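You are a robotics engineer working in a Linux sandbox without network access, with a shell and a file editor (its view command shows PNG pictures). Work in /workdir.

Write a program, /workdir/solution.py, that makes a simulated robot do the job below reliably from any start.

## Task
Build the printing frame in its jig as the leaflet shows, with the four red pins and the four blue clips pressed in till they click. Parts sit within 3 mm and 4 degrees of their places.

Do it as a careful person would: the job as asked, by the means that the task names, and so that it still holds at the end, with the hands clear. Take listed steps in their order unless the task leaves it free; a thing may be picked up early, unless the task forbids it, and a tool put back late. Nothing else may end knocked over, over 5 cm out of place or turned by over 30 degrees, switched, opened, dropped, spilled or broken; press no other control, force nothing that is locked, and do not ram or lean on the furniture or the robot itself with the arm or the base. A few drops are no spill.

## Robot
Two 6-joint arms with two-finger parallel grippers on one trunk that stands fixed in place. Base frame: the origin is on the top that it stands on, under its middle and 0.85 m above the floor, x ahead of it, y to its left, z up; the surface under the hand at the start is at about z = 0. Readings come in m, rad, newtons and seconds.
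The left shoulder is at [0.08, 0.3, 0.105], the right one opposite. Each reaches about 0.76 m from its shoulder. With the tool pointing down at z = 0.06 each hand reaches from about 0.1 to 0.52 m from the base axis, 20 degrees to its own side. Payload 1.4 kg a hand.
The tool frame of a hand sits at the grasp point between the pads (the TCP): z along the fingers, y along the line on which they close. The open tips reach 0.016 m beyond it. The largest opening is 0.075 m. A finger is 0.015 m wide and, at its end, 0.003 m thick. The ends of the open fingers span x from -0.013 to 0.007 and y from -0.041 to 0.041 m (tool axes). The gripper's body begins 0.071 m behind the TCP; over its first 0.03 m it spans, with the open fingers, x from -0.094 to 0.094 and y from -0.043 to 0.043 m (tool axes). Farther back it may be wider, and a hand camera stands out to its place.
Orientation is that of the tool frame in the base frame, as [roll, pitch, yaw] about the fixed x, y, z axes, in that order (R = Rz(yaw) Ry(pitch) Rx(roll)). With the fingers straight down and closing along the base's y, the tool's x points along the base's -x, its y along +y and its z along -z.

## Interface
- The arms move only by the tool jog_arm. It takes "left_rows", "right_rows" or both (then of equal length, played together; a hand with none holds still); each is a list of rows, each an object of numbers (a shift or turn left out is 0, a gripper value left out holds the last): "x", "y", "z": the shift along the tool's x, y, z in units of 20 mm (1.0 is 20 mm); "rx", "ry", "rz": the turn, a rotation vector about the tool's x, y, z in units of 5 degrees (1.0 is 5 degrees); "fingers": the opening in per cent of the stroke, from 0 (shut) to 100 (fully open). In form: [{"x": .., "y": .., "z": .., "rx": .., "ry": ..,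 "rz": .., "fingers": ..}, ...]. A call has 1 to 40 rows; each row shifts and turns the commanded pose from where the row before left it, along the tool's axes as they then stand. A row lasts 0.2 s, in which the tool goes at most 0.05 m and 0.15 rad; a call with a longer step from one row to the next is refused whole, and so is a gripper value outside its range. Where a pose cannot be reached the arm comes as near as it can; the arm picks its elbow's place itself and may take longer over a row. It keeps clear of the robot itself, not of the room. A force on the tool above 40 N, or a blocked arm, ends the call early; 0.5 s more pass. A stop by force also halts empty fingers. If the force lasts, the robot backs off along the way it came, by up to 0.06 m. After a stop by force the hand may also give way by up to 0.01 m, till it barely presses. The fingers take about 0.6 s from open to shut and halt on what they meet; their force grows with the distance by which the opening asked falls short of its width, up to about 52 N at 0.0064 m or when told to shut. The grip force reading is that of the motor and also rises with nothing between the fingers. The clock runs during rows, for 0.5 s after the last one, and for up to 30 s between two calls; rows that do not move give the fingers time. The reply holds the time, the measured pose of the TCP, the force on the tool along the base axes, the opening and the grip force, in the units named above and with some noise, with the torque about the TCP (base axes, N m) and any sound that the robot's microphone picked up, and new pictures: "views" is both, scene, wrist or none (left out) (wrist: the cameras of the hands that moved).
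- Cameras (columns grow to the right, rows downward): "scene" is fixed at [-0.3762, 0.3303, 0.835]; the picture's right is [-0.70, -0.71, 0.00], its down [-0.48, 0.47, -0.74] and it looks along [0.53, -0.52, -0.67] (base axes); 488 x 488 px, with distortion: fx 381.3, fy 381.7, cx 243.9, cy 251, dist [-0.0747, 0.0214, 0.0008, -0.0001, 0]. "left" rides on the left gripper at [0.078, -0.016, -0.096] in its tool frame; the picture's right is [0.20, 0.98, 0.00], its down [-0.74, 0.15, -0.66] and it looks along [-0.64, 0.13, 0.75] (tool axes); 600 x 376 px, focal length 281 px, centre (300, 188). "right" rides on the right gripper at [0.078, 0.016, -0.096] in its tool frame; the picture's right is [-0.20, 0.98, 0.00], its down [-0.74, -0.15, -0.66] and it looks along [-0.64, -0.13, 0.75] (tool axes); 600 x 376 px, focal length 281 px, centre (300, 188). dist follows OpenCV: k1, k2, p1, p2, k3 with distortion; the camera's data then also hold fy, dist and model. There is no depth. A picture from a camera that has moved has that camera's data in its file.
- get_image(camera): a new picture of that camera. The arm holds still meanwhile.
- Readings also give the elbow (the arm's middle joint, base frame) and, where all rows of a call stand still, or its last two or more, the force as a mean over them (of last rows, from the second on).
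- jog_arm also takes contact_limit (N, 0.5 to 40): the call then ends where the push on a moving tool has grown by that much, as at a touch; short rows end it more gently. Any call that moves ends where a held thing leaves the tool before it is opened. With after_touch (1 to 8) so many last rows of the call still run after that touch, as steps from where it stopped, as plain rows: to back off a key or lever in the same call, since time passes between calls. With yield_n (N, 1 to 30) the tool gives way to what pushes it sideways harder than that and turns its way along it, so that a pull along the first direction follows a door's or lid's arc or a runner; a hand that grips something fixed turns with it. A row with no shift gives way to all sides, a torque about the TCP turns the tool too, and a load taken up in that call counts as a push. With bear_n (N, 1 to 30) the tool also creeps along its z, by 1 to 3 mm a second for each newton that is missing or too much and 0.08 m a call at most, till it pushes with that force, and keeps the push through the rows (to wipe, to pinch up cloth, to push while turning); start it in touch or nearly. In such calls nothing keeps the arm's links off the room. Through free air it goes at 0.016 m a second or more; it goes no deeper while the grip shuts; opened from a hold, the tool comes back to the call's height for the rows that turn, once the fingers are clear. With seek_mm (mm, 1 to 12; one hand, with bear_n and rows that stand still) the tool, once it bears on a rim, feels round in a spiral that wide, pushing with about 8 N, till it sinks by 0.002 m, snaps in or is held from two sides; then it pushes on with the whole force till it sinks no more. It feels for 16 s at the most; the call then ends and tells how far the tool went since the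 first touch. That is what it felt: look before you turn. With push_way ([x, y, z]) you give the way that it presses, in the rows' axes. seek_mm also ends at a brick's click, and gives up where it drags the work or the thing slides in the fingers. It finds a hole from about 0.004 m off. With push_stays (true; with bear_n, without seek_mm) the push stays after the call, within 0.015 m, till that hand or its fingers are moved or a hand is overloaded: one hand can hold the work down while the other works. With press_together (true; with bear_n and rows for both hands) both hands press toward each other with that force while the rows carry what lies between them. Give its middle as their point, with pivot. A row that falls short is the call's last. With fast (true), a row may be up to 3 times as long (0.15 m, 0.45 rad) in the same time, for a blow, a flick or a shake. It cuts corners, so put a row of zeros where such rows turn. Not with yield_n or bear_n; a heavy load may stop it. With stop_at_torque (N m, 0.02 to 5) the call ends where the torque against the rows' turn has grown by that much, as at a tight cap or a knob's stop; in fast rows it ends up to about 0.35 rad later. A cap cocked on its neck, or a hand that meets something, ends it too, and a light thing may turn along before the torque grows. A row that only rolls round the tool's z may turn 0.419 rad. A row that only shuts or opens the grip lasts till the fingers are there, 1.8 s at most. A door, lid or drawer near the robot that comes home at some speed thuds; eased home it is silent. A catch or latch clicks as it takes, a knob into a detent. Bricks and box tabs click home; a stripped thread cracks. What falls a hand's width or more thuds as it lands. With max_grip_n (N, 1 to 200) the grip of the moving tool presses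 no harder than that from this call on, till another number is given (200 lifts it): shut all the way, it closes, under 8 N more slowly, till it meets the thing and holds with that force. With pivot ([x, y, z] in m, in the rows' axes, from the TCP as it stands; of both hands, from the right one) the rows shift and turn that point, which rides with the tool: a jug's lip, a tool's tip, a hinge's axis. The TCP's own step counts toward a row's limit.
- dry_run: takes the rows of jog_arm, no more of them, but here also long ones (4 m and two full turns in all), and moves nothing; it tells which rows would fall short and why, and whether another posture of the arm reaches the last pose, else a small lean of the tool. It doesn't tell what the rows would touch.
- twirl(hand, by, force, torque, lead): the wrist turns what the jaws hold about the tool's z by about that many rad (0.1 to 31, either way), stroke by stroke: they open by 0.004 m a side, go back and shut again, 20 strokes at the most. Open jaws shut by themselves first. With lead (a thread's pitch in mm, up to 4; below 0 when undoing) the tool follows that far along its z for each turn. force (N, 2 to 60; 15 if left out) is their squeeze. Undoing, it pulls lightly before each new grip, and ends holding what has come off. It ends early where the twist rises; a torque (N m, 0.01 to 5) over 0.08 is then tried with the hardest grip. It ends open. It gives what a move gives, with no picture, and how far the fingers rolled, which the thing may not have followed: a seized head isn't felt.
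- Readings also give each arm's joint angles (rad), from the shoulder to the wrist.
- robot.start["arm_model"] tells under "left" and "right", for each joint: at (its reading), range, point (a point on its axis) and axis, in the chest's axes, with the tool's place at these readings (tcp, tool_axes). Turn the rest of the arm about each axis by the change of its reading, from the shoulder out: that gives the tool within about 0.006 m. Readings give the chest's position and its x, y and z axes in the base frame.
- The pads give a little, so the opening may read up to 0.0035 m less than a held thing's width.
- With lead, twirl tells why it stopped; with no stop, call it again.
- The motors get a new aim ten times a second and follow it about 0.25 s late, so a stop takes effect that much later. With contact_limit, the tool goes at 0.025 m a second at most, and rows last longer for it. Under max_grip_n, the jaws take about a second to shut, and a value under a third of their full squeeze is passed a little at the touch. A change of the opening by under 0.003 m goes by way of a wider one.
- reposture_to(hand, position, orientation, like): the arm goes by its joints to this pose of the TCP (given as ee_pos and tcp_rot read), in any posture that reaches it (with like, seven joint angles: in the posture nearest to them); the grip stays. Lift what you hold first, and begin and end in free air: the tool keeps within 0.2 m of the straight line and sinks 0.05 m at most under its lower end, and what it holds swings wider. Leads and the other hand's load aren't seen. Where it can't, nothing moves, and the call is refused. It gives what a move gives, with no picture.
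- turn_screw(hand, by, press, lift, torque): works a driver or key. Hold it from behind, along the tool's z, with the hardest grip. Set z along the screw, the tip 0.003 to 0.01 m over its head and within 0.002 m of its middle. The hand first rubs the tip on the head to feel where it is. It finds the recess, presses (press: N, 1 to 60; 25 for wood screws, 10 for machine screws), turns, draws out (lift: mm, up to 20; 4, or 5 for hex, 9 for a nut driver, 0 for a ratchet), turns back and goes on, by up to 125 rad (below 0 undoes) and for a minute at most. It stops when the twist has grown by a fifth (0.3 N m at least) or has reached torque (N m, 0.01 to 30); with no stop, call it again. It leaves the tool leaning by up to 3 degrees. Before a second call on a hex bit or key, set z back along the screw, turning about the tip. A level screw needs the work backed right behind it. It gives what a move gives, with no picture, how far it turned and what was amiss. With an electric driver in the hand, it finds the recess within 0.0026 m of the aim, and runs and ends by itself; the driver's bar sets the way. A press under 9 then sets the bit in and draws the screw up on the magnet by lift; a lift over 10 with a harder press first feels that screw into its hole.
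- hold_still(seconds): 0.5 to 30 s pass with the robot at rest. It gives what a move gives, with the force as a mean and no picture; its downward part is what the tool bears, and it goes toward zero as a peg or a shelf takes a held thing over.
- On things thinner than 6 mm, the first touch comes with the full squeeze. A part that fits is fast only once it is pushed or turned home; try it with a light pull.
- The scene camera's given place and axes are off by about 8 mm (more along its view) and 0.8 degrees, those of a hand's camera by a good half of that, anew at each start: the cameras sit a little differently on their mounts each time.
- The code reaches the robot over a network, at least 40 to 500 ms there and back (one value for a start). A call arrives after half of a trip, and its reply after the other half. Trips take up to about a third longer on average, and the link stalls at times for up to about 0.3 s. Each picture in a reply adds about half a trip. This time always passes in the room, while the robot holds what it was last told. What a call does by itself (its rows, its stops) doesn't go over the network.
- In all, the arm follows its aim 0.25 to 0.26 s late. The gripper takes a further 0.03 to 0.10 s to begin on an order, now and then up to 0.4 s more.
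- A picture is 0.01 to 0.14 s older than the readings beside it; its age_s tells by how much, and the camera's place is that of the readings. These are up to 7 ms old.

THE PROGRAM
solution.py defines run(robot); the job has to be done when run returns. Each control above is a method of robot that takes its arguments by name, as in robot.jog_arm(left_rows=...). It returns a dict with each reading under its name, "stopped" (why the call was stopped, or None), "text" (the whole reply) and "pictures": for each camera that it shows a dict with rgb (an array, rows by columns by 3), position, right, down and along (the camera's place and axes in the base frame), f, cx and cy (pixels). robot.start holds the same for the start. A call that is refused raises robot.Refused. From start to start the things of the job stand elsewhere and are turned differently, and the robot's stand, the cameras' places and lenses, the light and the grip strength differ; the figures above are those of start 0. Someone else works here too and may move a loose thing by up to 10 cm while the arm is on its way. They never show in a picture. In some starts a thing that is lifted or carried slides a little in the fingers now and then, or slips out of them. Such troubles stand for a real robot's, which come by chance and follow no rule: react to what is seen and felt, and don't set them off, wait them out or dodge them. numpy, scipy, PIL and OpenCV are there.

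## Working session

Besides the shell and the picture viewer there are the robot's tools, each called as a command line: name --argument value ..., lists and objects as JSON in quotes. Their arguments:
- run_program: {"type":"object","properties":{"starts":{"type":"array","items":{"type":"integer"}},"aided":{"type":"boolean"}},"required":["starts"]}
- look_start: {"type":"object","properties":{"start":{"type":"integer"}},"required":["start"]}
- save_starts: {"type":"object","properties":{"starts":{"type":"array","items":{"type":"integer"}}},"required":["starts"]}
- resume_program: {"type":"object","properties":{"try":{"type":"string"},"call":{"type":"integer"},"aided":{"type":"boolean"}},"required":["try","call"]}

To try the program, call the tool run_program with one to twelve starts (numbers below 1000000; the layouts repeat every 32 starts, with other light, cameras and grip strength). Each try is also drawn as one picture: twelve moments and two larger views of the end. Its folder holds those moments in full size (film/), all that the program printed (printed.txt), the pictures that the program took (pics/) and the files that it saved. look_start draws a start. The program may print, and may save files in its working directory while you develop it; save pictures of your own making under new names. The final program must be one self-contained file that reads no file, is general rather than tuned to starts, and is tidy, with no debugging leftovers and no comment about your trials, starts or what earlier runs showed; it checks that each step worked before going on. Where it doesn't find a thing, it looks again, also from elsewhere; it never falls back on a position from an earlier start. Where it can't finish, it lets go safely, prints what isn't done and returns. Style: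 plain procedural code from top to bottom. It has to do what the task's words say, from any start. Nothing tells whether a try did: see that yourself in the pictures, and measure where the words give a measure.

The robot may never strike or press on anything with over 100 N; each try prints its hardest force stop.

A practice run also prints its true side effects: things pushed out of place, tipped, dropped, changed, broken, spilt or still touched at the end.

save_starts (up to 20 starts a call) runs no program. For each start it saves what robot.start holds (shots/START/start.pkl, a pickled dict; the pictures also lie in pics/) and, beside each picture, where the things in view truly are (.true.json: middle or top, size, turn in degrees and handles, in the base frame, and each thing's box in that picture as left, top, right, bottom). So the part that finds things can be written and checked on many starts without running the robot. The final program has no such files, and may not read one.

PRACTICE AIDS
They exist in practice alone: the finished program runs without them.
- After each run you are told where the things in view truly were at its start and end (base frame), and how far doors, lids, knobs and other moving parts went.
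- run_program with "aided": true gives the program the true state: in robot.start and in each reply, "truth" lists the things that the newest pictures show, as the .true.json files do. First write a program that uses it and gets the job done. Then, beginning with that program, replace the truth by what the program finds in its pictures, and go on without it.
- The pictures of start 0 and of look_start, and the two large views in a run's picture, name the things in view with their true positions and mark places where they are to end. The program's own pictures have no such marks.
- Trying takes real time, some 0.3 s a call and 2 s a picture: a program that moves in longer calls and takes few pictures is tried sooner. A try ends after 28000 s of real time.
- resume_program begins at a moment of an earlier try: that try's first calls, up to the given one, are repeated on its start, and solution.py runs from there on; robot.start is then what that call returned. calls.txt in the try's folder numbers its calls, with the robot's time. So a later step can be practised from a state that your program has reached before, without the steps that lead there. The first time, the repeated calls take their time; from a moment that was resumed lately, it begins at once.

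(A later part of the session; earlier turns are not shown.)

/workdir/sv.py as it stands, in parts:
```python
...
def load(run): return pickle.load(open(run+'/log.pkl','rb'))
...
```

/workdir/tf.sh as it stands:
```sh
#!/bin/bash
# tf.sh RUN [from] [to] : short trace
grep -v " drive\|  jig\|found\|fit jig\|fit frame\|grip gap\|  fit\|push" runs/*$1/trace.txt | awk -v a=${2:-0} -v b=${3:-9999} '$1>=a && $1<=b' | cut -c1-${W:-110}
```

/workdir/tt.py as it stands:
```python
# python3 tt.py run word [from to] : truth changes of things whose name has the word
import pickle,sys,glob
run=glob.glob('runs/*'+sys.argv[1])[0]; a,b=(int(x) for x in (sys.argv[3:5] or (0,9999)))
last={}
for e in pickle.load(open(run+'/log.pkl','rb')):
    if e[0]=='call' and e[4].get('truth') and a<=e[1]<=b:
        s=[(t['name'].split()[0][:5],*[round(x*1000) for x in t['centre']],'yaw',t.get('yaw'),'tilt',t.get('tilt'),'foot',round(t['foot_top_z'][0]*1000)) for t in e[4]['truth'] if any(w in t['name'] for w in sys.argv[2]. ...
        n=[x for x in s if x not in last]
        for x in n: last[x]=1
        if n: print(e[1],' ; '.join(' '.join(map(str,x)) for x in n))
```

run_program --starts '[0,3,5,6,8,17,18,23]' --aided true

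```text
start 0: the program ran to its end; ended at 1171 s after 412 calls; force stops 0; side effects: none; picture: runs/025_start0/film.png
truly, at the start (base frame, m): long frame bar middle [0.211, -0.46, 0.024], turned -90.0 degrees; short frame bar middle [0.314, -0.593, 0.02], turned 93.0 degrees; long frame bar middle [0.263, -0.46, 0.024], turned 90.0 degrees; short frame bar middle [0.415, -0.419, 0.02], turned 0.0 degrees; yellow mesh panel middle [0.427, 0.145, 0.016], turned -90.0 degrees; red corner pin middle [0.515, 0.01, 0.017], turned -23.0 degrees; blue mesh clip middle [0.056, -0.473, 0.005], turned 9.0 degrees; red corner pin middle [0.226, 0.195, 0.017], turned 17.0 degrees; blue mesh clip middle [0.566, -0.559, 0.006], turned 61.0 degrees; red corner pin middle [0.327, 0.112, 0.025], turned 28.0 degrees; blue mesh clip middle [0.413, -0.52, 0.013], turned -63.0 degrees; red corner pin middle [0.243, 0.229, 0.017], turned -179.0 degrees; blue mesh clip middle [0.433, -0.609, 0.011], turned -122.0 degrees; mesh panel board middle [0.387, 0.145, 0.016], turned -90.0 degrees; front panel of the first station middle [0.127, -0.782, 0.0], its own corners [[0.088, -0.624, 0.0], [0.084, -0.925, 0.0], [0.19, -0.949, 0.0], [0.202, -0.63, 0.0]], 100% lying open; sample screen middle [0.425, 0.47, 0.013], turned -90.0 degrees
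truly, at the end (base frame, m): long frame bar middle [0.398, -0.15, 0.032], turned 90.0 degrees; short frame bar middle [0.312, -0.035, 0.028], turned -180.0 degrees; long frame bar middle [0.227, -0.15, 0.032], turned -90.0 degrees; short frame bar middle [0.313, -0.265, 0.028], turned 0.0 degrees; yellow mesh panel middle [0.314, -0.15, 0.044], turned -90.0 degrees; red corner pin middle [0.227, -0.035, 0.035], turned -62.0 degrees; blue mesh clip middle [0.23, -0.2, 0.045], turned -90.0 degrees; red corner pin middle [0.227, -0.265, 0.036], turned 15.0 degrees; blue mesh clip middle [0.395, -0.1, 0.045], turned 90.0 degrees; red corner pin middle [0.398, -0.265, 0.035], turned -13.0 degrees; blue mesh clip middle [0.23, -0.1, 0.045], turned 90.0 degrees; red corner pin middle [0.398, -0.035, 0.035], turned 21.0 degrees; blue mesh clip middle [0.395, -0.2, 0.045], turned -90.0 degrees; small squeegee middle [0.237, 0.47, 0.034], turned -90.0 degrees; front panel of the first station middle [0.127, -0.782, 0.0], its own corners [[0.088, -0.624, 0.0], [0.084, -0.925, 0.0], [0.19, -0.949, 0.0], [0.202, -0.63, 0.0]], 100% lying open; middle panel of the first station middle [0.29, -0.797, 0.0], its own corners [[0.25, -0.641, 0.0], [0.247, -0.94, 0.0], [0.351, -0.96, 0.0], [0.364, -0.65, 0.0]], 100% lying open
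truly, parts that move: first near register stop slides from -40 (shut) to 40 (open) mm: 0 at the start, 0 to 0 on the way, 0 at the end
The frame is built.

start 3: the program ran to its end; ended at 786 s after 220 calls; force stops 0; side effects: none; picture: runs/025_start3/film.png
truly, at the start (base frame, m): long frame bar middle [0.313, -0.563, 0.024], turned 90.0 degrees; short frame bar middle [0.415, -0.355, 0.02], turned -180.0 degrees; long frame bar middle [0.263, -0.46, 0.024], turned 90.0 degrees; short frame bar middle [0.525, -0.412, 0.02], turned 178.0 degrees; yellow mesh panel middle [0.427, 0.145, 0.016], turned -90.0 degrees; red corner pin middle [0.219, 0.219, 0.009], turned 178.0 degrees; blue mesh clip middle [0.548, -0.558, 0.006], turned -124.0 degrees; red corner pin middle [0.531, 0.129, 0.017], turned -22.0 degrees; blue mesh clip middle [0.076, -0.485, 0.005], turned 150.0 degrees; red corner pin middle [0.178, 0.258, 0.017], turned -31.0 degrees; blue mesh clip middle [0.457, -0.606, 0.011], turned 154.0 degrees; red corner pin middle [0.131, -0.133, 0.017], turned -161.0 degrees; blue mesh clip middle [0.6, -0.468, 0.005], turned 25.0 degrees; mesh panel board middle [0.387, 0.145, 0.016], turned -90.0 degrees; front panel of the first station middle [0.127, -0.782, 0.0], its own corners [[0.088, -0.624, 0.0], [0.084, -0.925, 0.0], [0.19, -0.949, 0.0], [0.202, -0.63, 0.0]], 100% lying open; sample screen middle [0.425, 0.47, 0.013], turned -90.0 degrees
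truly, at the end (base frame, m): long frame bar middle [0.397, -0.15, 0.032], turned 90.0 degrees; short frame bar middle [0.313, -0.035, 0.028], turned 180.0 degrees; long frame bar middle [0.227, -0.15, 0.032], turned -90.0 degrees; short frame bar middle [0.312, -0.265, 0.028], turned 0.0 degrees; yellow mesh panel middle [0.427, 0.145, 0.016], turned -90.0 degrees; red corner pin middle [0.227, -0.265, 0.035], turned -96.0 degrees; blue mesh clip middle [0.548, -0.558, 0.006], turned -124.0 degrees; red corner pin middle [0.398, -0.035, 0.035], turned -64.0 degrees; blue mesh clip middle [0.076, -0.485, 0.005], turned 150.0 degrees; blue mesh clip middle [0.457, -0.606, 0.011], turned 154.0 degrees; red corner pin middle [0.397, -0.265, 0.035], turned 161.0 degrees; blue mesh clip middle [0.6, -0.468, 0.005], turned 25.0 degrees; frame jig middle [0.312, -0.15, 0.013], turned -90.0 degrees; mesh panel board middle [0.387, 0.145, 0.016], turned -90.0 degrees; printing frame leaflet middle [0.661, -0.039, 0.133], turned -88.0 degrees; front panel of the first station middle [0.127, -0.782, 0.0], its own corners [[0.088, -0.624, 0.0], [0.084, -0.925, 0.0], [0.19, -0.949, 0.0], [0.202, -0.63, 0.0]], 100% lying open
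too many: no way to grasp the pin was found

start 5: the program ran to its end; ended at 1609 s after 677 calls; force stops 0; side effects: none; picture: runs/025_start5/film.png
truly, at the start (base frame, m): long frame bar middle [0.202, -0.466, 0.024], turned -90.0 degrees; short frame bar middle [0.405, -0.36, 0.02], turned -180.0 degrees; long frame bar middle [0.253, -0.466, 0.024], turned 90.0 degrees; short frame bar middle [0.347, -0.532, 0.02], turned 69.0 degrees; yellow mesh panel middle [0.43, 0.16, 0.016], turned 93.0 degrees; red corner pin middle [0.226, 0.232, 0.017], turned 169.0 degrees; blue mesh clip middle [0.59, -0.458, 0.005], turned -74.0 degrees; red corner pin middle [0.249, 0.06, 0.012], turned 161.0 degrees; blue mesh clip middle [0.138, -0.473, 0.005], turned 82.0 degrees; red corner pin middle [0.189, 0.214, 0.017], turned -65.0 degrees; blue mesh clip middle [0.48, -0.571, 0.013], turned -175.0 degrees; red corner pin middle [0.211, 0.023, 0.017], turned -24.0 degrees; blue mesh clip middle [0.578, -0.547, 0.006], turned 157.0 degrees; mesh panel board middle [0.387, 0.145, 0.016], turned -90.0 degrees; front panel of the first station middle [0.127, -0.782, 0.0], its own corners [[0.088, -0.624, 0.0], [0.084, -0.925, 0.0], [0.19, -0.949, 0.0], [0.202, -0.63, 0.0]], 100% lying open; sample screen middle [0.425, 0.47, 0.013], turned -90.0 degrees
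truly, at the end (base frame, m): long frame bar middle [0.398, -0.151, 0.032], turned 90.0 degrees; short frame bar middle [0.313, -0.035, 0.028], turned -180.0 degrees; long frame bar middle [0.227, -0.15, 0.032], turned -90.0 degrees; short frame bar middle [0.312, -0.266, 0.028], turned 0.0 degrees; yellow mesh panel middle [0.311, -0.15, 0.044], turned 90.0 degrees; red corner pin middle [0.227, -0.035, 0.035], turned 48.0 degrees; blue mesh clip middle [0.394, -0.201, 0.045], turned 90.0 degrees; red corner pin middle [0.227, -0.265, 0.035], turned 45.0 degrees; blue mesh clip middle [0.23, -0.2, 0.045], turned -90.0 degrees; red corner pin middle [0.398, -0.036, 0.035], turned 35.0 degrees; blue mesh clip middle [0.23, -0.1, 0.045], turned -90.0 degrees; red corner pin middle [0.397, -0.266, 0.035], turned -86.0 degrees; blue mesh clip middle [0.395, -0.101, 0.045], turned -90.0 degrees; small squeegee middle [0.237, 0.47, 0.034], turned -90.0 degrees; front panel of the first station middle [0.127, -0.782, 0.0], its own corners [[0.088, -0.624, 0.0], [0.084, -0.925, 0.0], [0.19, -0.949, 0.0], [0.202, -0.63, 0.0]], 100% lying open; middle panel of the first station middle [0.29, -0.797, 0.0], its own corners [[0.25, -0.641, 0.0], [0.247, -0.94, 0.0], [0.351, -0.96, 0.0], [0.364, -0.65, 0.0]], 100% lying open
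The frame is built.

start 6: the program ran to its end; ended at 1665 s after 650 calls; force stops 0; side effects: none; picture: runs/025_start6/film.png
truly, at the start (base frame, m): long frame bar middle [0.151, -0.619, 0.02], turned 100.0 degrees; short frame bar middle [0.402, -0.451, 0.02], turned 10.0 degrees; long frame bar middle [0.263, -0.56, 0.024], turned 90.0 degrees; short frame bar middle [0.415, -0.519, 0.02], turned 0.0 degrees; yellow mesh panel middle [0.427, 0.045, 0.016], turned -90.0 degrees; red corner pin middle [0.32, 0.038, 0.025], turned 116.0 degrees; blue mesh clip middle [0.324, -0.66, 0.013], turned -175.0 degrees; red corner pin middle [0.241, 0.142, 0.017], turned 2.0 degrees; blue mesh clip middle [0.584, -0.607, 0.006], turned -77.0 degrees; red corner pin middle [0.201, 0.041, 0.017], turned -116.0 degrees; blue mesh clip middle [0.356, -0.717, 0.01], turned -99.0 degrees; red corner pin middle [0.491, -0.109, 0.017], turned 80.0 degrees; blue mesh clip middle [0.531, -0.712, 0.01], turned 132.0 degrees; sample screen middle [0.425, 0.37, 0.013], turned -90.0 degrees; small squeegee middle [0.237, 0.37, 0.034], turned -90.0 degrees; frame bar board middle [0.351, -0.56, 0.004], turned -90.0 degrees
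truly, at the end (base frame, m): long frame bar middle [0.397, -0.249, 0.032], turned 90.0 degrees; short frame bar middle [0.312, -0.365, 0.028], turned 0.0 degrees; short frame bar middle [0.312, -0.134, 0.028], turned -180.0 degrees; yellow mesh panel middle [0.312, -0.249, 0.044], turned -90.0 degrees; red corner pin middle [0.397, -0.134, 0.035], turned 137.0 degrees; red corner pin middle [0.397, -0.364, 0.035], turned -78.0 degrees; blue mesh clip middle [0.229, -0.299, 0.045], turned -90.0 degrees; blue mesh clip middle [0.394, -0.199, 0.045], turned 90.0 degrees; blue mesh clip middle [0.394, -0.299, 0.045], turned -90.0 degrees; frame bar board middle [0.351, -0.56, 0.004], turned -90.0 degrees; small squeegee middle [0.237, 0.37, 0.034], turned -90.0 degrees; front panel of the first station middle [0.127, -0.882, 0.0], its own corners [[0.088, -0.724, 0.0], [0.084, -1.025, 0.0], [0.19, -1.049, 0.0], [0.202, -0.73, 0.0]], 100% lying open; middle panel of the first station middle [0.29, -0.897, 0.0], its own corners [[0.25, -0.741, 0.0], [0.247, -1.04, 0.0], [0.351, -1.06, 0.0], [0.364, -0.75, 0.0]], 100% lying open; first near wing screw middle [-0.112, -0.896, 0.025], turned to 0.0 degrees (shut 0.0, open 180.0); sample screen middle [0.425, 0.37, 0.013], turned -90.0 degrees; first near register stop middle [-0.107, -0.896, -0.007], slid to 0.0 (shut -0.04, open 0.04)
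truly, parts that move: first near wing screw turns from 0 (shut) to 180 (open) degrees: 0 at the start, 0 to 0 on the way, 0 at the end; first near register stop slides from -40 (shut) to 40 (open) mm: 0 at the start, 0 to 0 on the way, 0 at the end
The frame is built.

start 8: the program ran to its end; ended at 1196 s after 381 calls; force stops 0; side effects: none; picture: runs/025_start8/film.png
truly, at the start (base frame, m): long frame bar middle [0.211, -0.36, 0.024], turned -90.0 degrees; short frame bar middle [0.515, -0.246, 0.02], turned 10.0 degrees; long frame bar middle [0.263, -0.36, 0.024], turned 90.0 degrees; short frame bar middle [0.33, -0.308, 0.02], turned 85.0 degrees; yellow mesh panel middle [0.427, 0.245, 0.016], turned -90.0 degrees; red corner pin middle [0.46, 0.036, 0.017], turned 166.0 degrees; blue mesh clip middle [0.417, -0.412, 0.013], turned 149.0 degrees; red corner pin middle [0.17, 0.241, 0.017], turned 150.0 degrees; blue mesh clip middle [0.661, -0.359, 0.005], turned 30.0 degrees; red corner pin middle [0.512, 0.095, 0.017], turned 50.0 degrees; blue mesh clip middle [0.155, -0.354, 0.005], turned 90.0 degrees; red corner pin middle [0.525, 0.034, 0.017], turned 22.0 degrees; blue mesh clip middle [0.536, -0.48, 0.011], turned -143.0 degrees; mesh panel board middle [0.387, 0.245, 0.016], turned -90.0 degrees; front panel of the first station middle [0.127, -0.682, 0.0], its own corners [[0.088, -0.524, 0.0], [0.084, -0.825, 0.0], [0.19, -0.849, 0.0], [0.202, -0.53, 0.0]], 100% lying open; middle panel of the first station middle [0.29, -0.697, 0.0], its own corners [[0.25, -0.541, 0.0], [0.247, -0.84, 0.0], [0.351, -0.86, 0.0], [0.364, -0.55, 0.0]], 100% lying open
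truly, at the end (base frame, m): long frame bar middle [0.396, -0.049, 0.032], turned 90.0 degrees; short frame bar middle [0.311, -0.165, 0.028], turned 0.0 degrees; long frame bar middle [0.227, -0.05, 0.032], turned -90.0 degrees; short frame bar middle [0.312, 0.065, 0.028], turned -180.0 degrees; yellow mesh panel middle [0.311, -0.05, 0.044], turned -90.0 degrees; red corner pin middle [0.396, -0.164, 0.035], turned 165.0 degrees; blue mesh clip middle [0.23, -0.1, 0.045], turned -90.0 degrees; red corner pin middle [0.227, 0.065, 0.035], turned 29.0 degrees; blue mesh clip middle [0.393, 0.001, 0.045], turned 90.0 degrees; red corner pin middle [0.396, 0.066, 0.035], turned 31.0 degrees; blue mesh clip middle [0.23, 0.0, 0.045], turned -90.0 degrees; red corner pin middle [0.226, -0.165, 0.035], turned -37.0 degrees; blue mesh clip middle [0.393, -0.099, 0.045], turned -89.0 degrees; small squeegee middle [0.237, 0.57, 0.034], turned -90.0 degrees; front panel of the first station middle [0.127, -0.682, 0.0], its own corners [[0.088, -0.524, 0.0], [0.084, -0.825, 0.0], [0.19, -0.849, 0.0], [0.202, -0.53, 0.0]], 100% lying open; middle panel of the first station middle [0.29, -0.697, 0.0], its own corners [[0.25, -0.541, 0.0], [0.247, -0.84, 0.0], [0.351, -0.86, 0.0], [0.364, -0.55, 0.0]], 100% lying open
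truly, parts that move: first near register stop slides from -40 (shut) to 40 (open) mm: 0 at the start, 0 to 0 on the way, 0 at the end
The frame is built.

start 17: the program ran to its end; ended at 1125 s after 370 calls; force stops 0; side effects: fr pin0 is still touched; picture: runs/025_start17/film.png
truly, at the start (base frame, m): long frame bar middle [0.161, -0.61, 0.024], turned -90.0 degrees; short frame bar middle [0.353, -0.502, 0.02], turned -176.0 degrees; long frame bar middle [0.213, -0.61, 0.024], turned 90.0 degrees; short frame bar middle [0.447, -0.578, 0.02], turned 175.0 degrees; yellow mesh panel middle [0.373, 0.001, 0.016], turned 4.0 degrees; red corner pin middle [0.2, 0.008, 0.012], turned 55.0 degrees; blue mesh clip middle [0.086, -0.617, 0.005], turned 144.0 degrees; red corner pin middle [0.146, -0.032, 0.017], turned 151.0 degrees; blue mesh clip middle [0.341, -0.754, 0.011], turned 130.0 degrees; red corner pin middle [0.355, -0.125, 0.025], turned -38.0 degrees; blue mesh clip middle [0.534, -0.68, 0.006], turned 95.0 degrees; red corner pin middle [0.409, -0.204, 0.017], turned 15.0 degrees; blue mesh clip middle [0.455, -0.653, 0.013], turned 90.0 degrees; sample screen middle [0.375, 0.32, 0.013], turned -90.0 degrees; frame bar board middle [0.301, -0.61, 0.004], turned -90.0 degrees; small squeegee middle [0.187, 0.32, 0.034], turned -90.0 degrees
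truly, at the end (base frame, m): long frame bar middle [0.347, -0.299, 0.032], turned 90.0 degrees; short frame bar middle [0.262, -0.184, 0.028], turned -180.0 degrees; long frame bar middle [0.176, -0.299, 0.032], turned -90.0 degrees; short frame bar middle [0.261, -0.414, 0.028], turned 0.0 degrees; yellow mesh panel middle [0.373, 0.001, 0.016], turned 4.0 degrees; red corner pin middle [0.129, -0.114, 0.079], turned 7.0 degrees; blue mesh clip middle [0.086, -0.617, 0.005], turned 144.0 degrees; red corner pin middle [0.347, -0.414, 0.035], turned 87.0 degrees; blue mesh clip middle [0.341, -0.754, 0.011], turned 129.0 degrees; red corner pin middle [0.347, -0.184, 0.035], turned -59.0 degrees; blue mesh clip middle [0.534, -0.68, 0.006], turned 95.0 degrees; blue mesh clip middle [0.455, -0.653, 0.013], turned 90.0 degrees; mesh panel board middle [0.339, -0.019, 0.016], turned -90.0 degrees; frame jig middle [0.262, -0.3, 0.013], turned -90.0 degrees; small squeegee middle [0.187, 0.32, 0.034], turned -90.0 degrees; sample screen middle [0.375, 0.32, 0.013], turned -90.0 degrees
too many: the right arm was stopped: it could not follow

start 18: the program ran to its end; ended at 1549 s after 543 calls; force stops 0; side effects: none; picture: runs/025_start18/film.png
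truly, at the start (base frame, m): long frame bar middle [0.211, -0.56, 0.024], turned -90.0 degrees; short frame bar middle [0.516, -0.465, 0.02], turned 179.0 degrees; long frame bar middle [0.079, -0.557, 0.016], turned -93.0 degrees; short frame bar middle [0.378, -0.526, 0.02], turned 4.0 degrees; yellow mesh panel middle [0.427, 0.045, 0.016], turned -90.0 degrees; red corner pin middle [0.152, -0.149, 0.017], turned 67.0 degrees; blue mesh clip middle [0.544, -0.692, 0.009], turned -61.0 degrees; red corner pin middle [0.219, -0.044, 0.017], turned 67.0 degrees; blue mesh clip middle [0.33, -0.676, 0.013], turned -102.0 degrees; red corner pin middle [0.197, 0.159, 0.017], turned -38.0 degrees; blue mesh clip middle [0.424, -0.681, 0.013], turned -169.0 degrees; red corner pin middle [0.529, 0.036, 0.017], turned -67.0 degrees; blue mesh clip middle [0.57, -0.584, 0.006], turned -89.0 degrees; sample screen middle [0.425, 0.37, 0.013], turned -90.0 degrees; small squeegee middle [0.237, 0.37, 0.034], turned -90.0 degrees; frame bar board middle [0.351, -0.56, 0.004], turned -90.0 degrees
truly, at the end (base frame, m): long frame bar middle [0.226, -0.25, 0.032], turned -90.0 degrees; short frame bar middle [0.311, -0.135, 0.028], turned 180.0 degrees; long frame bar middle [0.397, -0.251, 0.032], turned 90.0 degrees; short frame bar middle [0.312, -0.365, 0.028], turned 0.0 degrees; yellow mesh panel middle [0.427, 0.045, 0.016], turned -90.0 degrees; red corner pin middle [0.226, -0.365, 0.035], turned 112.0 degrees; blue mesh clip middle [0.544, -0.692, 0.009], turned -61.0 degrees; red corner pin middle [0.397, -0.366, 0.036], turned 45.0 degrees; blue mesh clip middle [0.33, -0.676, 0.013], turned -102.0 degrees; red corner pin middle [0.397, -0.135, 0.035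], turned -140.0 degrees; blue mesh clip middle [0.424, -0.681, 0.013], turned -169.0 degrees; red corner pin middle [0.532, -0.184, 0.017], turned 149.0 degrees; blue mesh clip middle [0.57, -0.584, 0.006], turned -89.0 degrees; frame jig middle [0.312, -0.25, 0.013], turned -90.0 degrees; mesh panel board middle [0.387, 0.045, 0.016], turned -90.0 degrees; printing frame leaflet middle [0.664, -0.144, 0.133], turned -91.0 degrees
too many: no way to grasp the pin was found

start 23: the program ran to its end; ended at 1850 s after 895 calls; force stops 0; side effects: none; picture: runs/025_start23/film.png
truly, at the start (base frame, m): long frame bar middle [0.238, -0.578, 0.024], turned -75.0 degrees; short frame bar middle [0.415, -0.455, 0.02], turned -180.0 degrees; long frame bar middle [0.576, -0.551, 0.017], turned -75.0 degrees; short frame bar middle [0.415, -0.519, 0.02], turned 0.0 degrees; yellow mesh panel middle [0.427, 0.045, 0.016], turned -90.0 degrees; red corner pin middle [0.163, -0.183, 0.017], turned 146.0 degrees; blue mesh clip middle [0.129, -0.589, 0.005], turned -77.0 degrees; red corner pin middle [0.208, -0.029, 0.017], turned -171.0 degrees; blue mesh clip middle [0.407, -0.7, 0.011], turned -6.0 degrees; red corner pin middle [0.169, -0.025, 0.017], turned -31.0 degrees; blue mesh clip middle [0.41, -0.618, 0.013], turned -159.0 degrees; red corner pin middle [0.501, -0.238, 0.017], turned 153.0 degrees; blue mesh clip middle [0.332, -0.71, 0.01], turned -87.0 degrees; sample screen middle [0.425, 0.37, 0.013], turned -90.0 degrees; small squeegee middle [0.237, 0.37, 0.034], turned -90.0 degrees; frame bar board middle [0.351, -0.56, 0.004], turned -90.0 degrees
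truly, at the end (base frame, m): long frame bar middle [0.226, -0.251, 0.032], turned -90.0 degrees; short frame bar middle [0.311, -0.136, 0.028], turned -180.0 degrees; long frame bar middle [0.397, -0.251, 0.032], turned 90.0 degrees; short frame bar middle [0.312, -0.366, 0.028], turned 0.0 degrees; yellow mesh panel middle [0.312, -0.252, 0.044], turned -90.0 degrees; red corner pin middle [0.227, -0.366, 0.035], turned 167.0 degrees; blue mesh clip middle [0.129, -0.589, 0.005], turned -77.0 degrees; red corner pin middle [0.398, -0.366, 0.035], turned 125.0 degrees; blue mesh clip middle [0.407, -0.7, 0.011], turned -6.0 degrees; red corner pin middle [0.226, -0.136, 0.035], turned -51.0 degrees; blue mesh clip middle [0.41, -0.618, 0.013], turned -159.0 degrees; red corner pin middle [0.397, -0.136, 0.035], turned 173.0 degrees; blue mesh clip middle [0.332, -0.711, 0.01], turned -87.0 degrees; frame bar board middle [0.351, -0.56, 0.004], turned -90.0 degrees; small squeegee middle [0.237, 0.37, 0.034], turned -90.0 degrees; front panel of the first station middle [0.127, -0.882, 0.0], its own corners [[0.088, -0.724, 0.0], [0.084, -1.025, 0.0], [0.19, -1.049, 0.0], [0.202, -0.73, 0.0]], 100% lying open
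GAVE UP the mesh does not go into its place
Not fitted: 1 x mesh, 4 x clip
```

```bash
cd /workdir; pkill -f "sleep 60"; sort -k3 -n mem.txt | grep Mem | tail -1; for s in 0 3 5 6 8 17 18 23; do echo "== $s"; grep "STUCK\|SHORT\|SOUND pop\|CHECK\|station" runs/025_start$s/trace.txt | awk '{ if ($3=="CHECKPOINT") printf "%s:%s ", $1, $4; else print "\n   " substr($0,1,130) }' | grep -v "^$"; echo; done
```

```text
Mem:            3984        1944        1882          13         385        2040
== 0
57:survey 80:long 95:long 108:short 122:short 153:pin 
   162 581s STUCK something is in the way of the right hand
190:pin 229:pin 
   242 758s STUCK something is in the way of the right hand
   245 764s STUCK no way to grasp the pin was found
273:pin 314:mesh 345:clip 
   347 1008s STUCK the clip is no longer where it was
369:clip 389:clip 410:clip 

== 3
54:survey 77:long 93:long 
   99 469s goal 200 -545 8 station
119:short 140:short 
   140 583s STUCK no way to grasp the pin was found
157:pin 187:pin 220:pin 
   220 785s STUCK no way to grasp the pin was found
   220 785s STUCK no way to grasp the pin was found
   220 785s STUCK no way to grasp the pin was found
   220 785s STUCK no way to grasp the pin was found
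   220 785s STUCK no way to grasp the pin was found
   220 785s STUCK no way to grasp the pin was found
   220 785s STUCK no way to grasp the pin was found
   220 785s STUCK no way to grasp the pin was found
   220 785s STUCK no way to grasp the pin was found
   220 785s STUCK no way to grasp the pin was found

== 5
59:survey 84:long 107:long 129:short 156:short 184:pin 
   207 698s STUCK the pin is no longer where it was
237:pin 286:pin 318:pin 
   414 1092s STUCK the mesh does not go into its place
   496 1229s STUCK the mesh does not go into its place
571:mesh 597:clip 622:clip 651:clip 675:clip 

== 6
55:survey 74:long 89:long 100:short 
   105 461s goal 110 -560 0 station
124:short 157:pin 180:pin 220:pin 248:pin 
   256 792s STUCK the right arm was stopped: stopped in row 7 (right hand): the held thing left the tool; the commanded pose is now t
523:mesh 
   535 1369s STUCK the right arm was stopped: stopped in row 8 (right hand): the held thing left the tool; the commanded pose is now 
   548 1407s goal 230 -545 8 station
569:clip 
   577 1486s goal 140 -605 -0 station
   579 1500s STUCK the clip has slipped out of the fingers
   581 1501s STUCK the right arm was stopped: stopped in row 1 (right hand): the held thing left the tool; the commanded pose is now 
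601:clip 628:clip 649:clip 

== 8
50:survey 81:long 101:long 116:short 129:short 155:pin 183:pin 204:pin 226:pin 256:mesh 272:clip 287:clip 313:clip 
   318 1005s SHORT ched as far as the arm can: row 4 (row 4: the arm would meet the robot's body; short by 0.008 m and 0.035 rad)
   319 1006s STUCK the right arm was stopped: it could not follow
   323 1019s SHORT oached as far as the arm can: row 8 (row 8: the arm would meet the robot's body; short by 0.004 m and 0.0 rad)
   324 1020s STUCK the right arm was stopped: it could not follow
   327 1027s SHORT ched as far as the arm can: row 9 (row 9: the arm would meet the robot's body; short by 0.005 m and 0.017 rad)
   328 1028s STUCK the right arm was stopped: it could not follow
   336 1053s STUCK something is in the way of the right hand
   344 1073s STUCK something is in the way of the right hand
   354 1096s goal 155 115 -0 station
379:clip 

== 17
58:survey 80:long 
   88 435s STUCK something is in the way of the right hand
   96 453s STUCK something is in the way of the right hand
   104 471s STUCK something is in the way of the right hand
   113 490s STUCK something is in the way of the right hand
   121 508s STUCK something is in the way of the right hand
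144:long 
   153 586s goal 140 -560 0 station
171:short 192:short 217:pin 242:pin 267:pin 
   284 885s SHORT oached as far as the arm can: row 4 (row 4: the arm would meet the robot's body; short by 0.004 m and 0.0 rad)
   285 886s STUCK the right arm was stopped: it could not follow
   288 890s SHORT oached as far as the arm can: row 1 (row 1: the arm would meet the robot's body; short by 0.003 m and 0.0 rad)
   289 891s STUCK the right arm was stopped: it could not follow
   306 930s SHORT ed as far as the arm can: row 20 (row 20: the arm would meet the robot's body; short by 0.009 m and 0.087 rad)
   307 931s STUCK the right arm was stopped: it could not follow
   325 995s goal 110 117 9 station
   343 1057s SHORT ched as far as the arm can: row 30 (row 30: the arm would meet the robot's body; short by 0.007 m and 0.0 rad)
   344 1058s STUCK the right arm was stopped: it could not follow
   356 1091s SHORT ched as far as the arm can: row 30 (row 30: the arm would meet the robot's body; short by 0.007 m and 0.0 rad)
   357 1092s STUCK the right arm was stopped: it could not follow
   369 1124s SHORT ed as far as the arm can: row 20 (row 20: the arm would meet the robot's body; short by 0.008 m and 0.052 rad)
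   370 1125s STUCK the right arm was stopped: it could not follow

== 18
52:survey 79:long 102:long 117:short 131:short 
   132 526s STUCK the pin is no longer where it was
151:pin 
   153 583s STUCK the pin is no longer where it was
   175 674s goal 471 -211 9 station
   202 743s STUCK the pin is no longer where it was
   211 783s goal 332 -587 17 station
   231 839s STUCK the pin is no longer where it was
268:pin 
   345 1103s STUCK the pin does not go into its place
   361 1146s goal 334 -88 9 station
   420 1277s STUCK the pin does not go into its place
   470 1386s STUCK the pin is no longer where it was
   473 1401s STUCK no way to grasp the pin was found
543:pin 
   543 1548s STUCK no way to grasp the pin was found
   543 1548s STUCK no way to grasp the pin was found
   543 1548s STUCK no way to grasp the pin was found

== 23
56:survey 87:long 102:long 124:short 140:short 157:pin 174:pin 197:pin 214:pin 
   224 701s STUCK the right arm was stopped: stopped in row 9 (right hand): the held thing left the tool; the commanded pose is now t
   585 1310s STUCK the mesh does not go into its place
   688 1476s STUCK the mesh does not go into its place
   773 1604s STUCK the mesh does not go into its place
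   894 1845s STUCK the mesh does not go into its place
```

```bash
cd /workdir; export OMP_NUM_THREADS=1; grep -v "push\| drive" runs/025_start5/trace.txt | awk '$1>=318 && $1<=380' | cut -c1-100; python3 tt.py 025_start5 yellow 318 414 | awk '{printf "%s: %s %s %s y%s t%s f%s | ", $1,$3,$4,$5,$7,$9,$11}'
```

```text
318 942s CHECKPOINT pin
318 942s plan mesh 432 158 15 tilt 0 left cost 1.9 skew 0 tooltilt 10 open 28 2
319 948s   fit mesh pic 319 q0.96/158 -0.3 0.1 0.1 | 0.1 -0.0 0.2
319 948s plan mesh 432 157 15 tilt 0 left cost 1.6 skew 0 tooltilt 10 open 28 2
326 960s   fit mesh pic 326 q0.90/96 -0.2 -1.0 -1.1 | -0.3 0.5 0.3
326 960s   grip gap 11.0 mid -0.0 -97.2 14.6
326 960s goal 312 -153 36 seat
327 967s   fit mesh pic 327 q0.86/93 -0.0 -0.6 0.1 | -0.3 0.4 0.2
327 967s   grip gap 11.0 mid -0.0 -97.0 15.3
327 967s   fit frame pic 327 q1.00/38 -0.6 -0.3 0.3 | -0.1 -0.0 0.2
327 967s   at 1.5 -0.1 20.1 | -0.3 -0.5 -0.2
328 968s   fit mesh pic 328 q0.90/96 -0.1 -0.1 0.7 | 0.1 0.4 0.1
328 968s   grip gap 11.0 mid 0.2 -97.1 15.3
328 968s   fit frame pic 328 q0.88/80 -0.6 -0.2 0.3 | -0.1 -0.1 0.1
328 968s   at 1.1 2.3 5.5 | 0.6 -0.1 -0.4
329 970s   fit mesh pic 329 q0.89/95 -0.1 -0.1 0.6 | 0.0 0.4 0.1
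329 970s   grip gap 11.0 mid 0.2 -97.1 15.3
329 970s   fit frame pic 329 q0.83/86 -0.6 -0.3 0.2 | -0.1 -0.1 0.1
329 970s   at -0.0 -1.1 7.6 | -0.1 0.0 0.2
338 982s   fit mesh pic 338 q0.89/95 -0.2 0.3 0.6 | 0.3 0.2 -0.1
338 982s   grip gap 11.0 mid 0.6 -97.1 15.2
338 982s   fit frame pic 338 q0.74/108 -0.0 -0.9 -0.3 | -0.3 -0.0 0.2
338 982s   at -0.6 0.5 3.2 | 0.2 0.0 -0.1
338 982s sits mesh False -0.6 0.5 3.2 | 0.2 0.0 -0.1
339 984s   fit mesh pic 339 q0.87/95 -0.1 -0.1 0.0 | -0.1 0.1 0.0
339 984s   grip gap 11.0 mid 0.4 -97.1 15.5
339 984s   fit frame pic 339 q1.00/83 -1.0 -0.5 0.5 | -0.1 -0.0 0.2
339 984s   at 3.1 2.0 11.3 | -0.0 -0.6 -0.3
340 985s   fit mesh pic 340 q0.90/96 -0.1 0.0 0.1 | -0.1 0.1 -0.1
340 985s   grip gap 11.0 mid 0.4 -97.1 15.6
340 985s   fit frame pic 340 q0.96/86 -0.6 0.1 -0.1 | -0.1 -0.1 0.1
340 985s   at -0.3 1.2 8.0 | 0.2 0.2 -0.3
349 998s   fit mesh pic 349 q0.94/100 -0.0 0.3 0.5 | 0.3 -0.0 -0.0
349 998s   grip gap 11.0 mid 0.5 -97.0 15.4
349 998s   fit frame pic 349 q0.75/116 -0.5 -0.3 -0.5 | -0.2 -0.0 0.1
349 998s   at -2.2 -0.4 3.4 | 0.3 0.3 0.4
349 998s sits mesh False -2.2 -0.4 3.4 | 0.3 0.3 0.4
350 1000s   fit mesh pic 350 q0.86/94 -0.0 -0.1 -0.3 | -0.1 0.0 -0.0
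350 1000s   grip gap 11.0 mid 0.5 -97.0 15.7
350 1000s   fit frame pic 350 q1.00/86 -0.5 -0.1 0.4 | -0.1 -0.1 0.1
350 1000s   at -0.7 0.4 10.2 | 0.4 -0.1 0.2
351 1001s   fit mesh pic 351 q0.87/95 -0.0 0.1 0.0 | 0.0 -0.0 -0.0
351 1001s   grip gap 11.0 mid 0.5 -97.0 15.7
351 1001s   fit frame pic 351 q0.86/86 -0.4 -0.0 0.1 | -0.2 -0.1 0.2
351 1001s   at 0.8 -1.7 7.8 | -0.2 -0.1 0.2
360 1013s   fit mesh pic 360 q0.88/95 -0.0 0.0 -0.2 | -0.2 -0.1 -0.1
360 1013s   grip gap 11.0 mid 0.5 -97.0 15.9
360 1013s   fit frame pic 360 q0.66/76 -0.9 -0.1 -0.4 | -0.1 -0.1 0.2
360 1013s   at 2.4 -0.3 1.9 | -0.3 -0.5 0.2
360 1013s sits mesh False 2.4 -0.3 1.9 | -0.3 -0.5 0.2
361 1015s   fit mesh pic 361 q0.87/95 0.0 0.1 -0.2 | 0.0 -0.1 -0.0
361 1015s   grip gap 11.0 mid 0.5 -97.0 15.9
361 1015s   fit frame pic 361 q1.00/82 -0.9 -0.4 0.3 | -0.1 -0.1 0.1
361 1015s   at 2.6 1.6 10.9 | 0.2 -0.5 0.2
362 1017s   fit mesh pic 362 q0.90/97 -0.1 0.3 -0.0 | 0.1 -0.1 -0.1
362 1017s   grip gap 11.0 mid 0.7 -97.1 15.7
362 1017s   fit frame pic 362 q0.97/101 -0.2 -1.2 -0.6 | -0.3 0.0 0.1
362 1017s   at -1.4 2.3 7.8 | 0.4 0.1 0.1
371 1029s   fit mesh pic 371 q0.88/95 -0.0 0.1 -0.4 | -0.1 -0.1 -0.1
371 1029s   grip gap 11.0 mid 0.6 -97.0 16.0
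371 1029s   fit frame pic 371 q0.70/93 0.2 -1.6 -1.2 | -0.4 -0.0 0.1
371 1029s   at -0.2 0.4 4.4 | -0.1 0.3 0.3
371 1029s sits mesh False -0.2 0.4 4.4 | -0.1 0.3 0.3
372 1031s   fit mesh pic 372 q0.85/93 0.1 -0.0 -0.5 | -0.2 -0.2 -0.0
372 1031s   grip gap 11.0 mid 0.5 -97.0 16.3
372 1031s   fit frame pic 372 q1.00/38 -0.8 -0.3 0.2 | -0.1 -0.0 0.2
372 1031s   at 1.9 -1.7 15.3 | -1.0 -0.1 0.2
373 1033s   fit mesh pic 373 q0.87/95 0.0 0.2 -0.1 | 0.2 -0.2 -0.1
373 1033s   grip gap 11.0 mid 0.5 -97.0 16.1
373 1033s   fit frame pic 373 q0.82/82 -0.9 -0.1 0.1 | -0.1 -0.0 0.2
373 1033s   at 1.6 1.0 4.6 | 0.7 -0.5 -0.2
374 1034s   fit mesh pic 374 q0.86/94 -0.0 0.3 -0.2 | 0.0 -0.1 -0.1
374 1034s   grip gap 11.0 mid 0.6 -97.1 16.0
374 1034s   fit frame pic 374 q0.76/107 -0.1 -1.9 -0.4 | -0.3 0.2 0.1
374 1034s   at -1.3 -0.2 6.1 | 0.2 -0.2 -0.2
379 1041s   fit mesh pic 379 q0.87/95 -0.1 0.4 0.2 | 0.1 -0.1 -0.1
379 1041s   grip gap 11.0 mid 0.7 -97.1 15.5
379 1041s   fit frame pic 379 q0.71/114 -0.4 -0.5 -0.8 | -0.2 -0.1 0.1
379 1041s   at -1.3 -2.8 3.6 | -0.5 0.5 0.2
379 1041s sits mesh False -1.3 -2.8 3.6 | -0.5 0.5 0.2
380 1043s   fit mesh pic 380 q0.89/95 0.1 -0.3 -1.6 | -1.3 -0.2 -0.3
380 1043s   grip gap 11.0 mid 0.6 -97.0 16.9
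380 1043s   fit frame pic 380 q0.91/74 -0.6 -0.4 0.5 | -0.1 -0.1 0.1
380 1043s   at 0.4 -3.0 9.5 | -1.7 0.3 0.0
318: 430 160 16 y93.0 t0 f8 | 325: 430 158 16 y94.0 t0 f8 | 326: 429 162 47 y94.0 t0 f39 | 327: 311 -149 65 y90.0 t1 f56 | 328: 309 -150 50 y90.0 t1 f41 | 329: 313 -151 52 y90.0 t0 f44 | 330: 312 -152 53 y90.0 t0 f45 | 331: 312 -151 53 y90.0 t0 f45 | 332: 310 -150 52 y90.0 t1 f43 | 333: 310 -152 52 y90.0 t1 f43 | 334: 312 -150 50 y90.0 t1 f40 | 335: 311 -151 50 y90.0 t1 f41 | 338: 312 -151 47 y90.0 t0 f39 | 339: 310 -148 56 y90.0 t1 f47 | 340: 310 -151 53 y90.0 t1 f44 | 341: 312 -150 48 y90.0 t1 f39 | 342: 311 -152 49 y90.0 t1 f40 | 343: 311 -153 52 y90.0 t1 f43 | 344: 311 -150 52 y90.0 t0 f44 | 345: 310 -150 53 y90.0 t1 f44 | 346: 312 -150 53 y90.0 t0 f44 | 347: 311 -152 54 y90.0 t1 f45 | 348: 313 -152 53 y90.0 t0 f45 | 349: 312 -153 47 y90.0 t0 f39 | 350: 311 -152 55 y90.0 t1 f46 | 351: 313 -150 53 y90.0 t0 f45 | 352: 311 -151 53 y90.0 t0 f45 | 353: 312 -148 51 y90.0 t1 f43 | 354: 313 -152 55 y90.0 t0 f47 | 355: 312 -149 54 y90.0 t0 f46 | 356: 311 -147 51 y90.0 t1 f42 | 357: 312 -150 52 y90.0 t0 f45 | 358: 312 -149 51 y90.0 t1 f42 | 359: 312 -148 50 y90.0 t1 f41 | 360: 312 -149 46 y90.0 t1 f38 | 361: 310 -148 55 y90.0 t1 f46 | 362: 310 -152 52 y90.0 t0 f43 | 363: 312 -151 50 y90.0 t0 f42 | 364: 313 -150 51 y90.0 t0 f43 | 365: 311 -151 52 y90.0 t0 f44 | 368: 313 -150 52 y90.0 t0 f44 | 369: 312 -149 49 y90.0 t1 f40 | 371: 312 -150 48 y90.0 t0 f40 | 372: 312 -148 60 y90.0 t0 f52 | 373: 310 -150 49 y90.0 t1 f39 | 374: 313 -151 50 y90.0 t0 f41 | 375: 314 -152 52 y90.0 t0 f45 | 376: 314 -153 52 y90.0 t0 f45 | 379: 315 -152 47 y90.0 t1 f39 | 380: 314 -151 55 y90.0 t0 f47 | 381: 311 -151 56 y90.0 t1 f46 | 382: 311 -149 52 y90.0 t0 f44 | 384: 312 -150 52 y90.0 t0 f44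 | 385: 312 -149 53 y90.0 t0 f45 | 386: 309 -148 52 y90.0 t1 f44 | 388: 310 -151 53 y90.0 t0 f45 | 390: 309 -146 50 y90.0 t1 f41 | 391: 311 -149 47 y90.0 t0 f40 | 392: 312 -148 57 y90.0 t0 f49 | 393: 309 -151 51 y90.0 t1 f41 | 394: 310 -150 50 y90.0 t0 f41 | 396: 309 -151 50 y90.0 t1 f41 | 397: 309 -152 51 y90.0 t1 f42 | 398: 311 -151 52 y90.0 t0 f45 | 400: 310 -151 52 y90.0 t0 f44 | 401: 309 -150 52 y90.0 t1 f43 | 402: 309 -152 46 y90.0 t2 f36 | 403: 309 -153 61 y90.0 t2 f51 | 404: 312 -152 54 y90.0 t1 f45 | 406: 311 -151 50 y90.0 t1 f42 | 408: 314 -154 55 y90.0 t1 f46 | 409: 313 -149 50 y90.0 t1 f40 | 410: 312 -150 49 y90.0 t1 f40 | 412: 314 -151 54 y90.0 t0 f47 | 413: 315 -153 47 y90.0 t0 f40 | 414: 314 -151 58 y90.0 t0 f49 | 
```

```bash
cd /workdir; export OMP_NUM_THREADS=1; cat > t22.py <<'E'
# sits lines with the truth of a named thing
import sys,pickle,glob
run=glob.glob('runs/*'+sys.argv[1])[0]; word=sys.argv[2]; kind=sys.argv[3]
T={e[1]:[t for t in e[4].get('truth',[]) if word in t['name']] for e in pickle.load(open(run+'/log.pkl','rb')) if e[0]=='call'}
for l in open(run+'/trace.txt'):
    if 'sits '+kind in l:
        n=int(l.split()[0]); print(l.strip(),'   ',[([round(c*1e3) for c in t['centre']],t['yaw'],t['tilt'],round(t['foot_top_z'][0]*1e3)) for t in T[n] if len(T[n])==1 or t['centre'][2]>.03])
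E
python3 t22.py 025_start23 yellow mesh | head -24;  python3 t22.py 025_start6 yellow mesh;  python3 t22.py 025_start0 yellow mesh; python3 t22.py 025_start8 yellow mesh; ./tf.sh 025_start23 214 490 | grep -v "  at\|sits" | head -30
```

```text
251 781s sits mesh False 0.7 0.9 1.4 | 1.0 0.2 -0.2     [([311, -249, 46], -90.0, 1, 36)]
262 796s sits mesh False 0.3 0.8 1.4 | 0.6 0.2 0.1     [([312, -249, 45], -90.0, 1, 36)]
273 811s sits mesh False 1.2 -2.5 3.7 | -0.0 -0.2 -0.2     [([315, -248, 48], -90.0, 0, 40)]
277 817s sits mesh False 0.3 2.1 2.5 | -0.3 0.0 0.2     [([311, -250, 47], -90.0, 0, 38)]
283 825s sits mesh False -1.2 -2.1 2.1 | -1.1 -0.3 -0.1     [([314, -250, 48], -90.0, 0, 40)]
294 840s sits mesh False 1.6 -0.6 3.4 | 0.2 -0.4 -0.2     [([313, -248, 48], -90.0, 1, 39)]
305 855s sits mesh False -2.1 1.7 1.7 | -0.9 0.0 0.1     [([310, -251, 47], -90.0, 1, 39)]
312 865s sits mesh True 0.1 0.2 0.6 | 0.1 0.4 0.3     [([313, -250, 45], -90.0, 1, 36)]
315 874s sits mesh False -0.2 -0.9 -2.1 | 1.3 -0.1 0.2     [([313, -250, 44], -90.0, 0, 36)]
329 899s sits mesh False -2.3 0.4 1.3 | 0.3 0.8 -0.2     [([311, -252, 46], -90.0, 1, 36)]
340 914s sits mesh False 1.3 -0.6 3.3 | 0.0 -0.2 0.7     [([312, -248, 48], -89.0, 0, 40)]
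347 923s sits mesh False 0.6 -0.6 3.6 | 0.1 -0.0 0.2     [([312, -249, 48], -90.0, 0, 40)]
358 938s sits mesh False 0.5 2.0 3.0 | 0.2 -0.3 -0.2     [([310, -248, 47], -90.0, 0, 39)]
363 945s sits mesh True -0.3 -0.6 0.2 | -0.4 -0.4 -0.1     [([312, -250, 45], -90.0, 0, 36)]
366 955s sits mesh False -0.1 -0.5 -2.2 | 0.8 -0.3 -0.1     [([312, -250, 44], -90.0, 0, 36)]
383 984s sits mesh False 0.3 1.2 2.2 | 0.3 -0.0 -0.0     [([311, -250, 46], -90.0, 1, 38)]
388 991s sits mesh False 0.4 0.4 1.6 | 1.1 0.4 -0.1     [([312, -250, 46], -90.0, 1, 36)]
399 1006s sits mesh False 1.4 -1.7 4.1 | 0.4 -0.5 -0.3     [([314, -249, 49], -91.0, 1, 40)]
410 1020s sits mesh False 0.1 1.7 1.8 | -0.0 0.2 0.0     [([311, -251, 46], -90.0, 1, 38)]
417 1030s sits mesh False 0.1 -1.7 3.7 | 0.2 -0.4 -0.4     [([314, -250, 49], -91.0, 1, 40)]
426 1042s sits mesh False 1.1 1.1 2.2 | 0.6 -0.0 0.1     [([311, -249, 47], -90.0, 1, 38)]
430 1048s sits mesh True -1.3 0.9 0.6 | 0.6 -0.0 -0.1     [([311, -251, 46], -91.0, 1, 36)]
433 1057s sits mesh False -1.4 0.6 0.1 | 1.3 0.5 -0.5     [([311, -251, 46], -91.0, 1, 36)]
451 1088s sits mesh False 0.1 0.4 1.7 | 0.1 0.4 0.1     [([311, -249, 47], -90.0, 0, 38)]
282 871s sits mesh True 0.8 1.0 0.7 | 0.9 -0.1 0.0     [([310, -249, 46], -90.0, 1, 37)]
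285 883s sits mesh False 1.2 1.7 1.4 | 1.2 -0.2 0.1     [([310, -249, 46], -90.0, 2, 36)]
301 911s sits mesh False 0.6 -2.0 2.0 | -1.3 -0.1 0.2     [([313, -248, 46], -90.0, 1, 37)]
306 919s sits mesh False -0.4 0.4 2.8 | -0.1 0.1 -0.4     [([310, -250, 47], -90.0, 0, 40)]
317 933s sits mesh True -0.3 0.3 -1.0 | -0.4 0.0 -0.2     [([311, -250, 44], -90.0, 0, 36)]
320 943s sits mesh False -0.3 -0.1 -2.2 | 0.5 -0.2 -0.0     [([311, -250, 44], -90.0, 0, 36)]
336 971s sits mesh False 0.7 0.9 0.9 | 1.1 0.0 0.2     [([310, -249, 46], -90.0, 2, 36)]
341 979s sits mesh False -1.3 -1.6 -0.4 | -2.3 -0.6 0.2     [([312, -250, 48], -90.0, 1, 39)]
346 987s sits mesh False 1.0 0.3 1.1 | 1.4 -0.0 0.1     [([311, -248, 46], -90.0, 2, 36)]
358 1004s sits mesh False 1.0 2.2 2.3 | 1.5 0.2 -0.3     [([310, -249, 46], -90.0, 2, 36)]
368 1017s sits mesh True 0.3 0.7 1.0 | 0.9 -0.0 -0.1     [([312, -250, 45], -90.0, 1, 36)]
371 1027s sits mesh False 0.1 -0.1 -2.0 | 0.2 -0.0 -0.3     [([312, -250, 44], -90.0, 0, 36)]
383 1051s sits mesh True 0.2 0.5 -0.7 | -0.2 0.1 -0.3     [([311, -249, 44], -90.0, 0, 36)]
386 1061s sits mesh False 0.7 0.2 -2.0 | 0.4 0.1 -0.3     [([311, -248, 44], -90.0, 0, 36)]
405 1093s sits mesh False 2.9 -0.5 2.6 | 0.2 -0.5 -0.4     [([312, -246, 48], -91.0, 2, 38)]
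409 1099s sits mesh True -1.2 1.0 0.2 | 0.5 -0.1 0.0     [([310, -250, 46], -90.0, 2, 36)]
412 1110s sits mesh False -0.3 1.3 1.1 | 1.2 0.0 -0.2     [([310, -250, 46], -90.0, 2, 36)]
428 1138s sits mesh False -1.3 -1.3 2.9 | -0.5 -0.1 -0.1     [([313, -251, 48], -90.0, 0, 40)]
433 1146s sits mesh True 1.3 0.2 -0.7 | -0.0 0.1 -0.3     [([311, -248, 44], -90.0, 0, 36)]
436 1156s sits mesh False 1.2 0.1 -2.1 | -0.2 0.1 -0.2     [([311, -248, 44], -90.0, 0, 36)]
456 1192s sits mesh True 0.3 -0.7 -0.9 | 0.1 0.0 0.1     [([312, -248, 44], -90.0, 0, 36)]
459 1202s sits mesh False 1.1 -0.4 -2.5 | 0.6 -0.1 0.1     [([312, -248, 44], -90.0, 0, 36)]
474 1230s sits mesh True -0.6 0.2 -1.1 | -0.2 -0.0 0.2     [([311, -249, 44], -90.0, 0, 36)]
477 1239s sits mesh False -0.2 0.0 -2.6 | 0.2 -0.1 0.1     [([311, -249, 44], -90.0, 0, 36)]
493 1267s sits mesh True -0.0 0.3 -1.0 | -0.2 -0.0 -0.2     [([311, -249, 44], -90.0, 0, 36)]
496 1277s sits mesh False 0.4 0.0 -2.4 | 0.1 -0.0 -0.1     [([311, -249, 44], -90.0, 0, 36)]
505 1297s sits mesh True -0.3 0.2 -0.7 | -0.0 0.3 -0.3     [([311, -249, 44], -90.0, 0, 36)]
508 1307s sits mesh False 0.2 -0.1 -2.5 | 0.3 -0.0 -0.1     [([312, -249, 44], -90.0, 0, 36)]
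520 1333s sits mesh True -0.7 0.6 -1.1 | -0.3 0.3 -0.2     [([311, -249, 44], -90.0, 0, 36)]
523 1342s sits mesh True 0.3 0.9 -1.8 | 0.1 0.1 -0.1     [([311, -249, 44], -90.0, 0, 36)]
292 883s sits mesh True -1.4 0.0 0.6 | 0.4 -0.5 0.3     [([313, -152, 45], -90.0, 1, 36)]
298 905s sits mesh False -1.0 -0.2 -1.6 | 0.6 -0.1 0.1     [([313, -152, 44], -90.0, 0, 36)]
311 928s sits mesh True -0.3 0.3 -0.5 | -0.0 0.4 -0.0     [([313, -151, 44], -90.0, 0, 36)]
314 936s sits mesh True -0.3 0.0 -1.4 | 0.1 -0.1 -0.0     [([313, -151, 44], -90.0, 0, 36)]
244 797s sits mesh False -1.4 1.8 3.0 | 0.7 -0.1 0.0     [([312, -51, 47], -90.0, 1, 38)]
250 807s sits mesh True 0.1 0.9 0.7 | 0.3 0.1 -0.2     [([313, -50, 44], -90.0, 0, 36)]
256 831s sits mesh True 0.1 0.2 -1.1 | -0.2 -0.1 -0.2     [([313, -50, 44], -90.0, 0, 36)]
214 682s CHECKPOINT pin
214 682s plan mesh 419 42 17 tilt 1 right cost 1.5 skew 0 tooltilt 10 open 28 2
215 687s plan mesh 419 42 16 tilt 0 right cost 0.9 skew 0 tooltilt 0 open 28 2
222 698s goal 302 -252 36 seat
223 700s STOPPED stopped in row 9 (right hand): the held thing left the tool; the commanded pose is now the me
224 701s STUCK the right arm was stopped: stopped in row 9 (right hand): the held thing left the tool; the com
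231 730s plan mesh 420 35 14 tilt 0 right cost 1.7 skew 0 tooltilt 0 open 28 2
236 753s plan mesh 421 36 14 tilt 0 right cost 0.9 skew 0 tooltilt 0 open 28 2
245 766s goal 302 -252 36 seat
315 874s plan mesh 303 -252 41 tilt 1 right cost 1.4 skew 0 tooltilt 1 open 28 2
316 880s plan mesh 303 -252 42 tilt 0 right cost 0.8 skew 0 tooltilt 0 open 28 2
323 890s goal 302 -252 36 seat
366 955s plan mesh 302 -252 41 tilt 1 right cost 2.0 skew 0 tooltilt 1 open 28 2
367 960s plan mesh 303 -252 42 tilt 0 right cost 1.4 skew 0 tooltilt 0 open 28 2
372 968s goal 302 -252 36 seat
433 1057s plan mesh 301 -254 44 tilt 1 right cost 2.0 skew 0 tooltilt 1 open 28 2
434 1064s plan mesh 301 -253 44 tilt 1 right cost 1.5 skew 0 tooltilt 1 open 28 2
440 1073s goal 302 -252 36 seat
461 1107s plan mesh 302 -253 41 tilt 1 right cost 2.8 skew 0 tooltilt 1 open 28 2
462 1113s plan mesh 302 -253 42 tilt 0 right cost 1.4 skew 0 tooltilt 0 open 28 2
466 1120s goal 302 -252 36 seat
```

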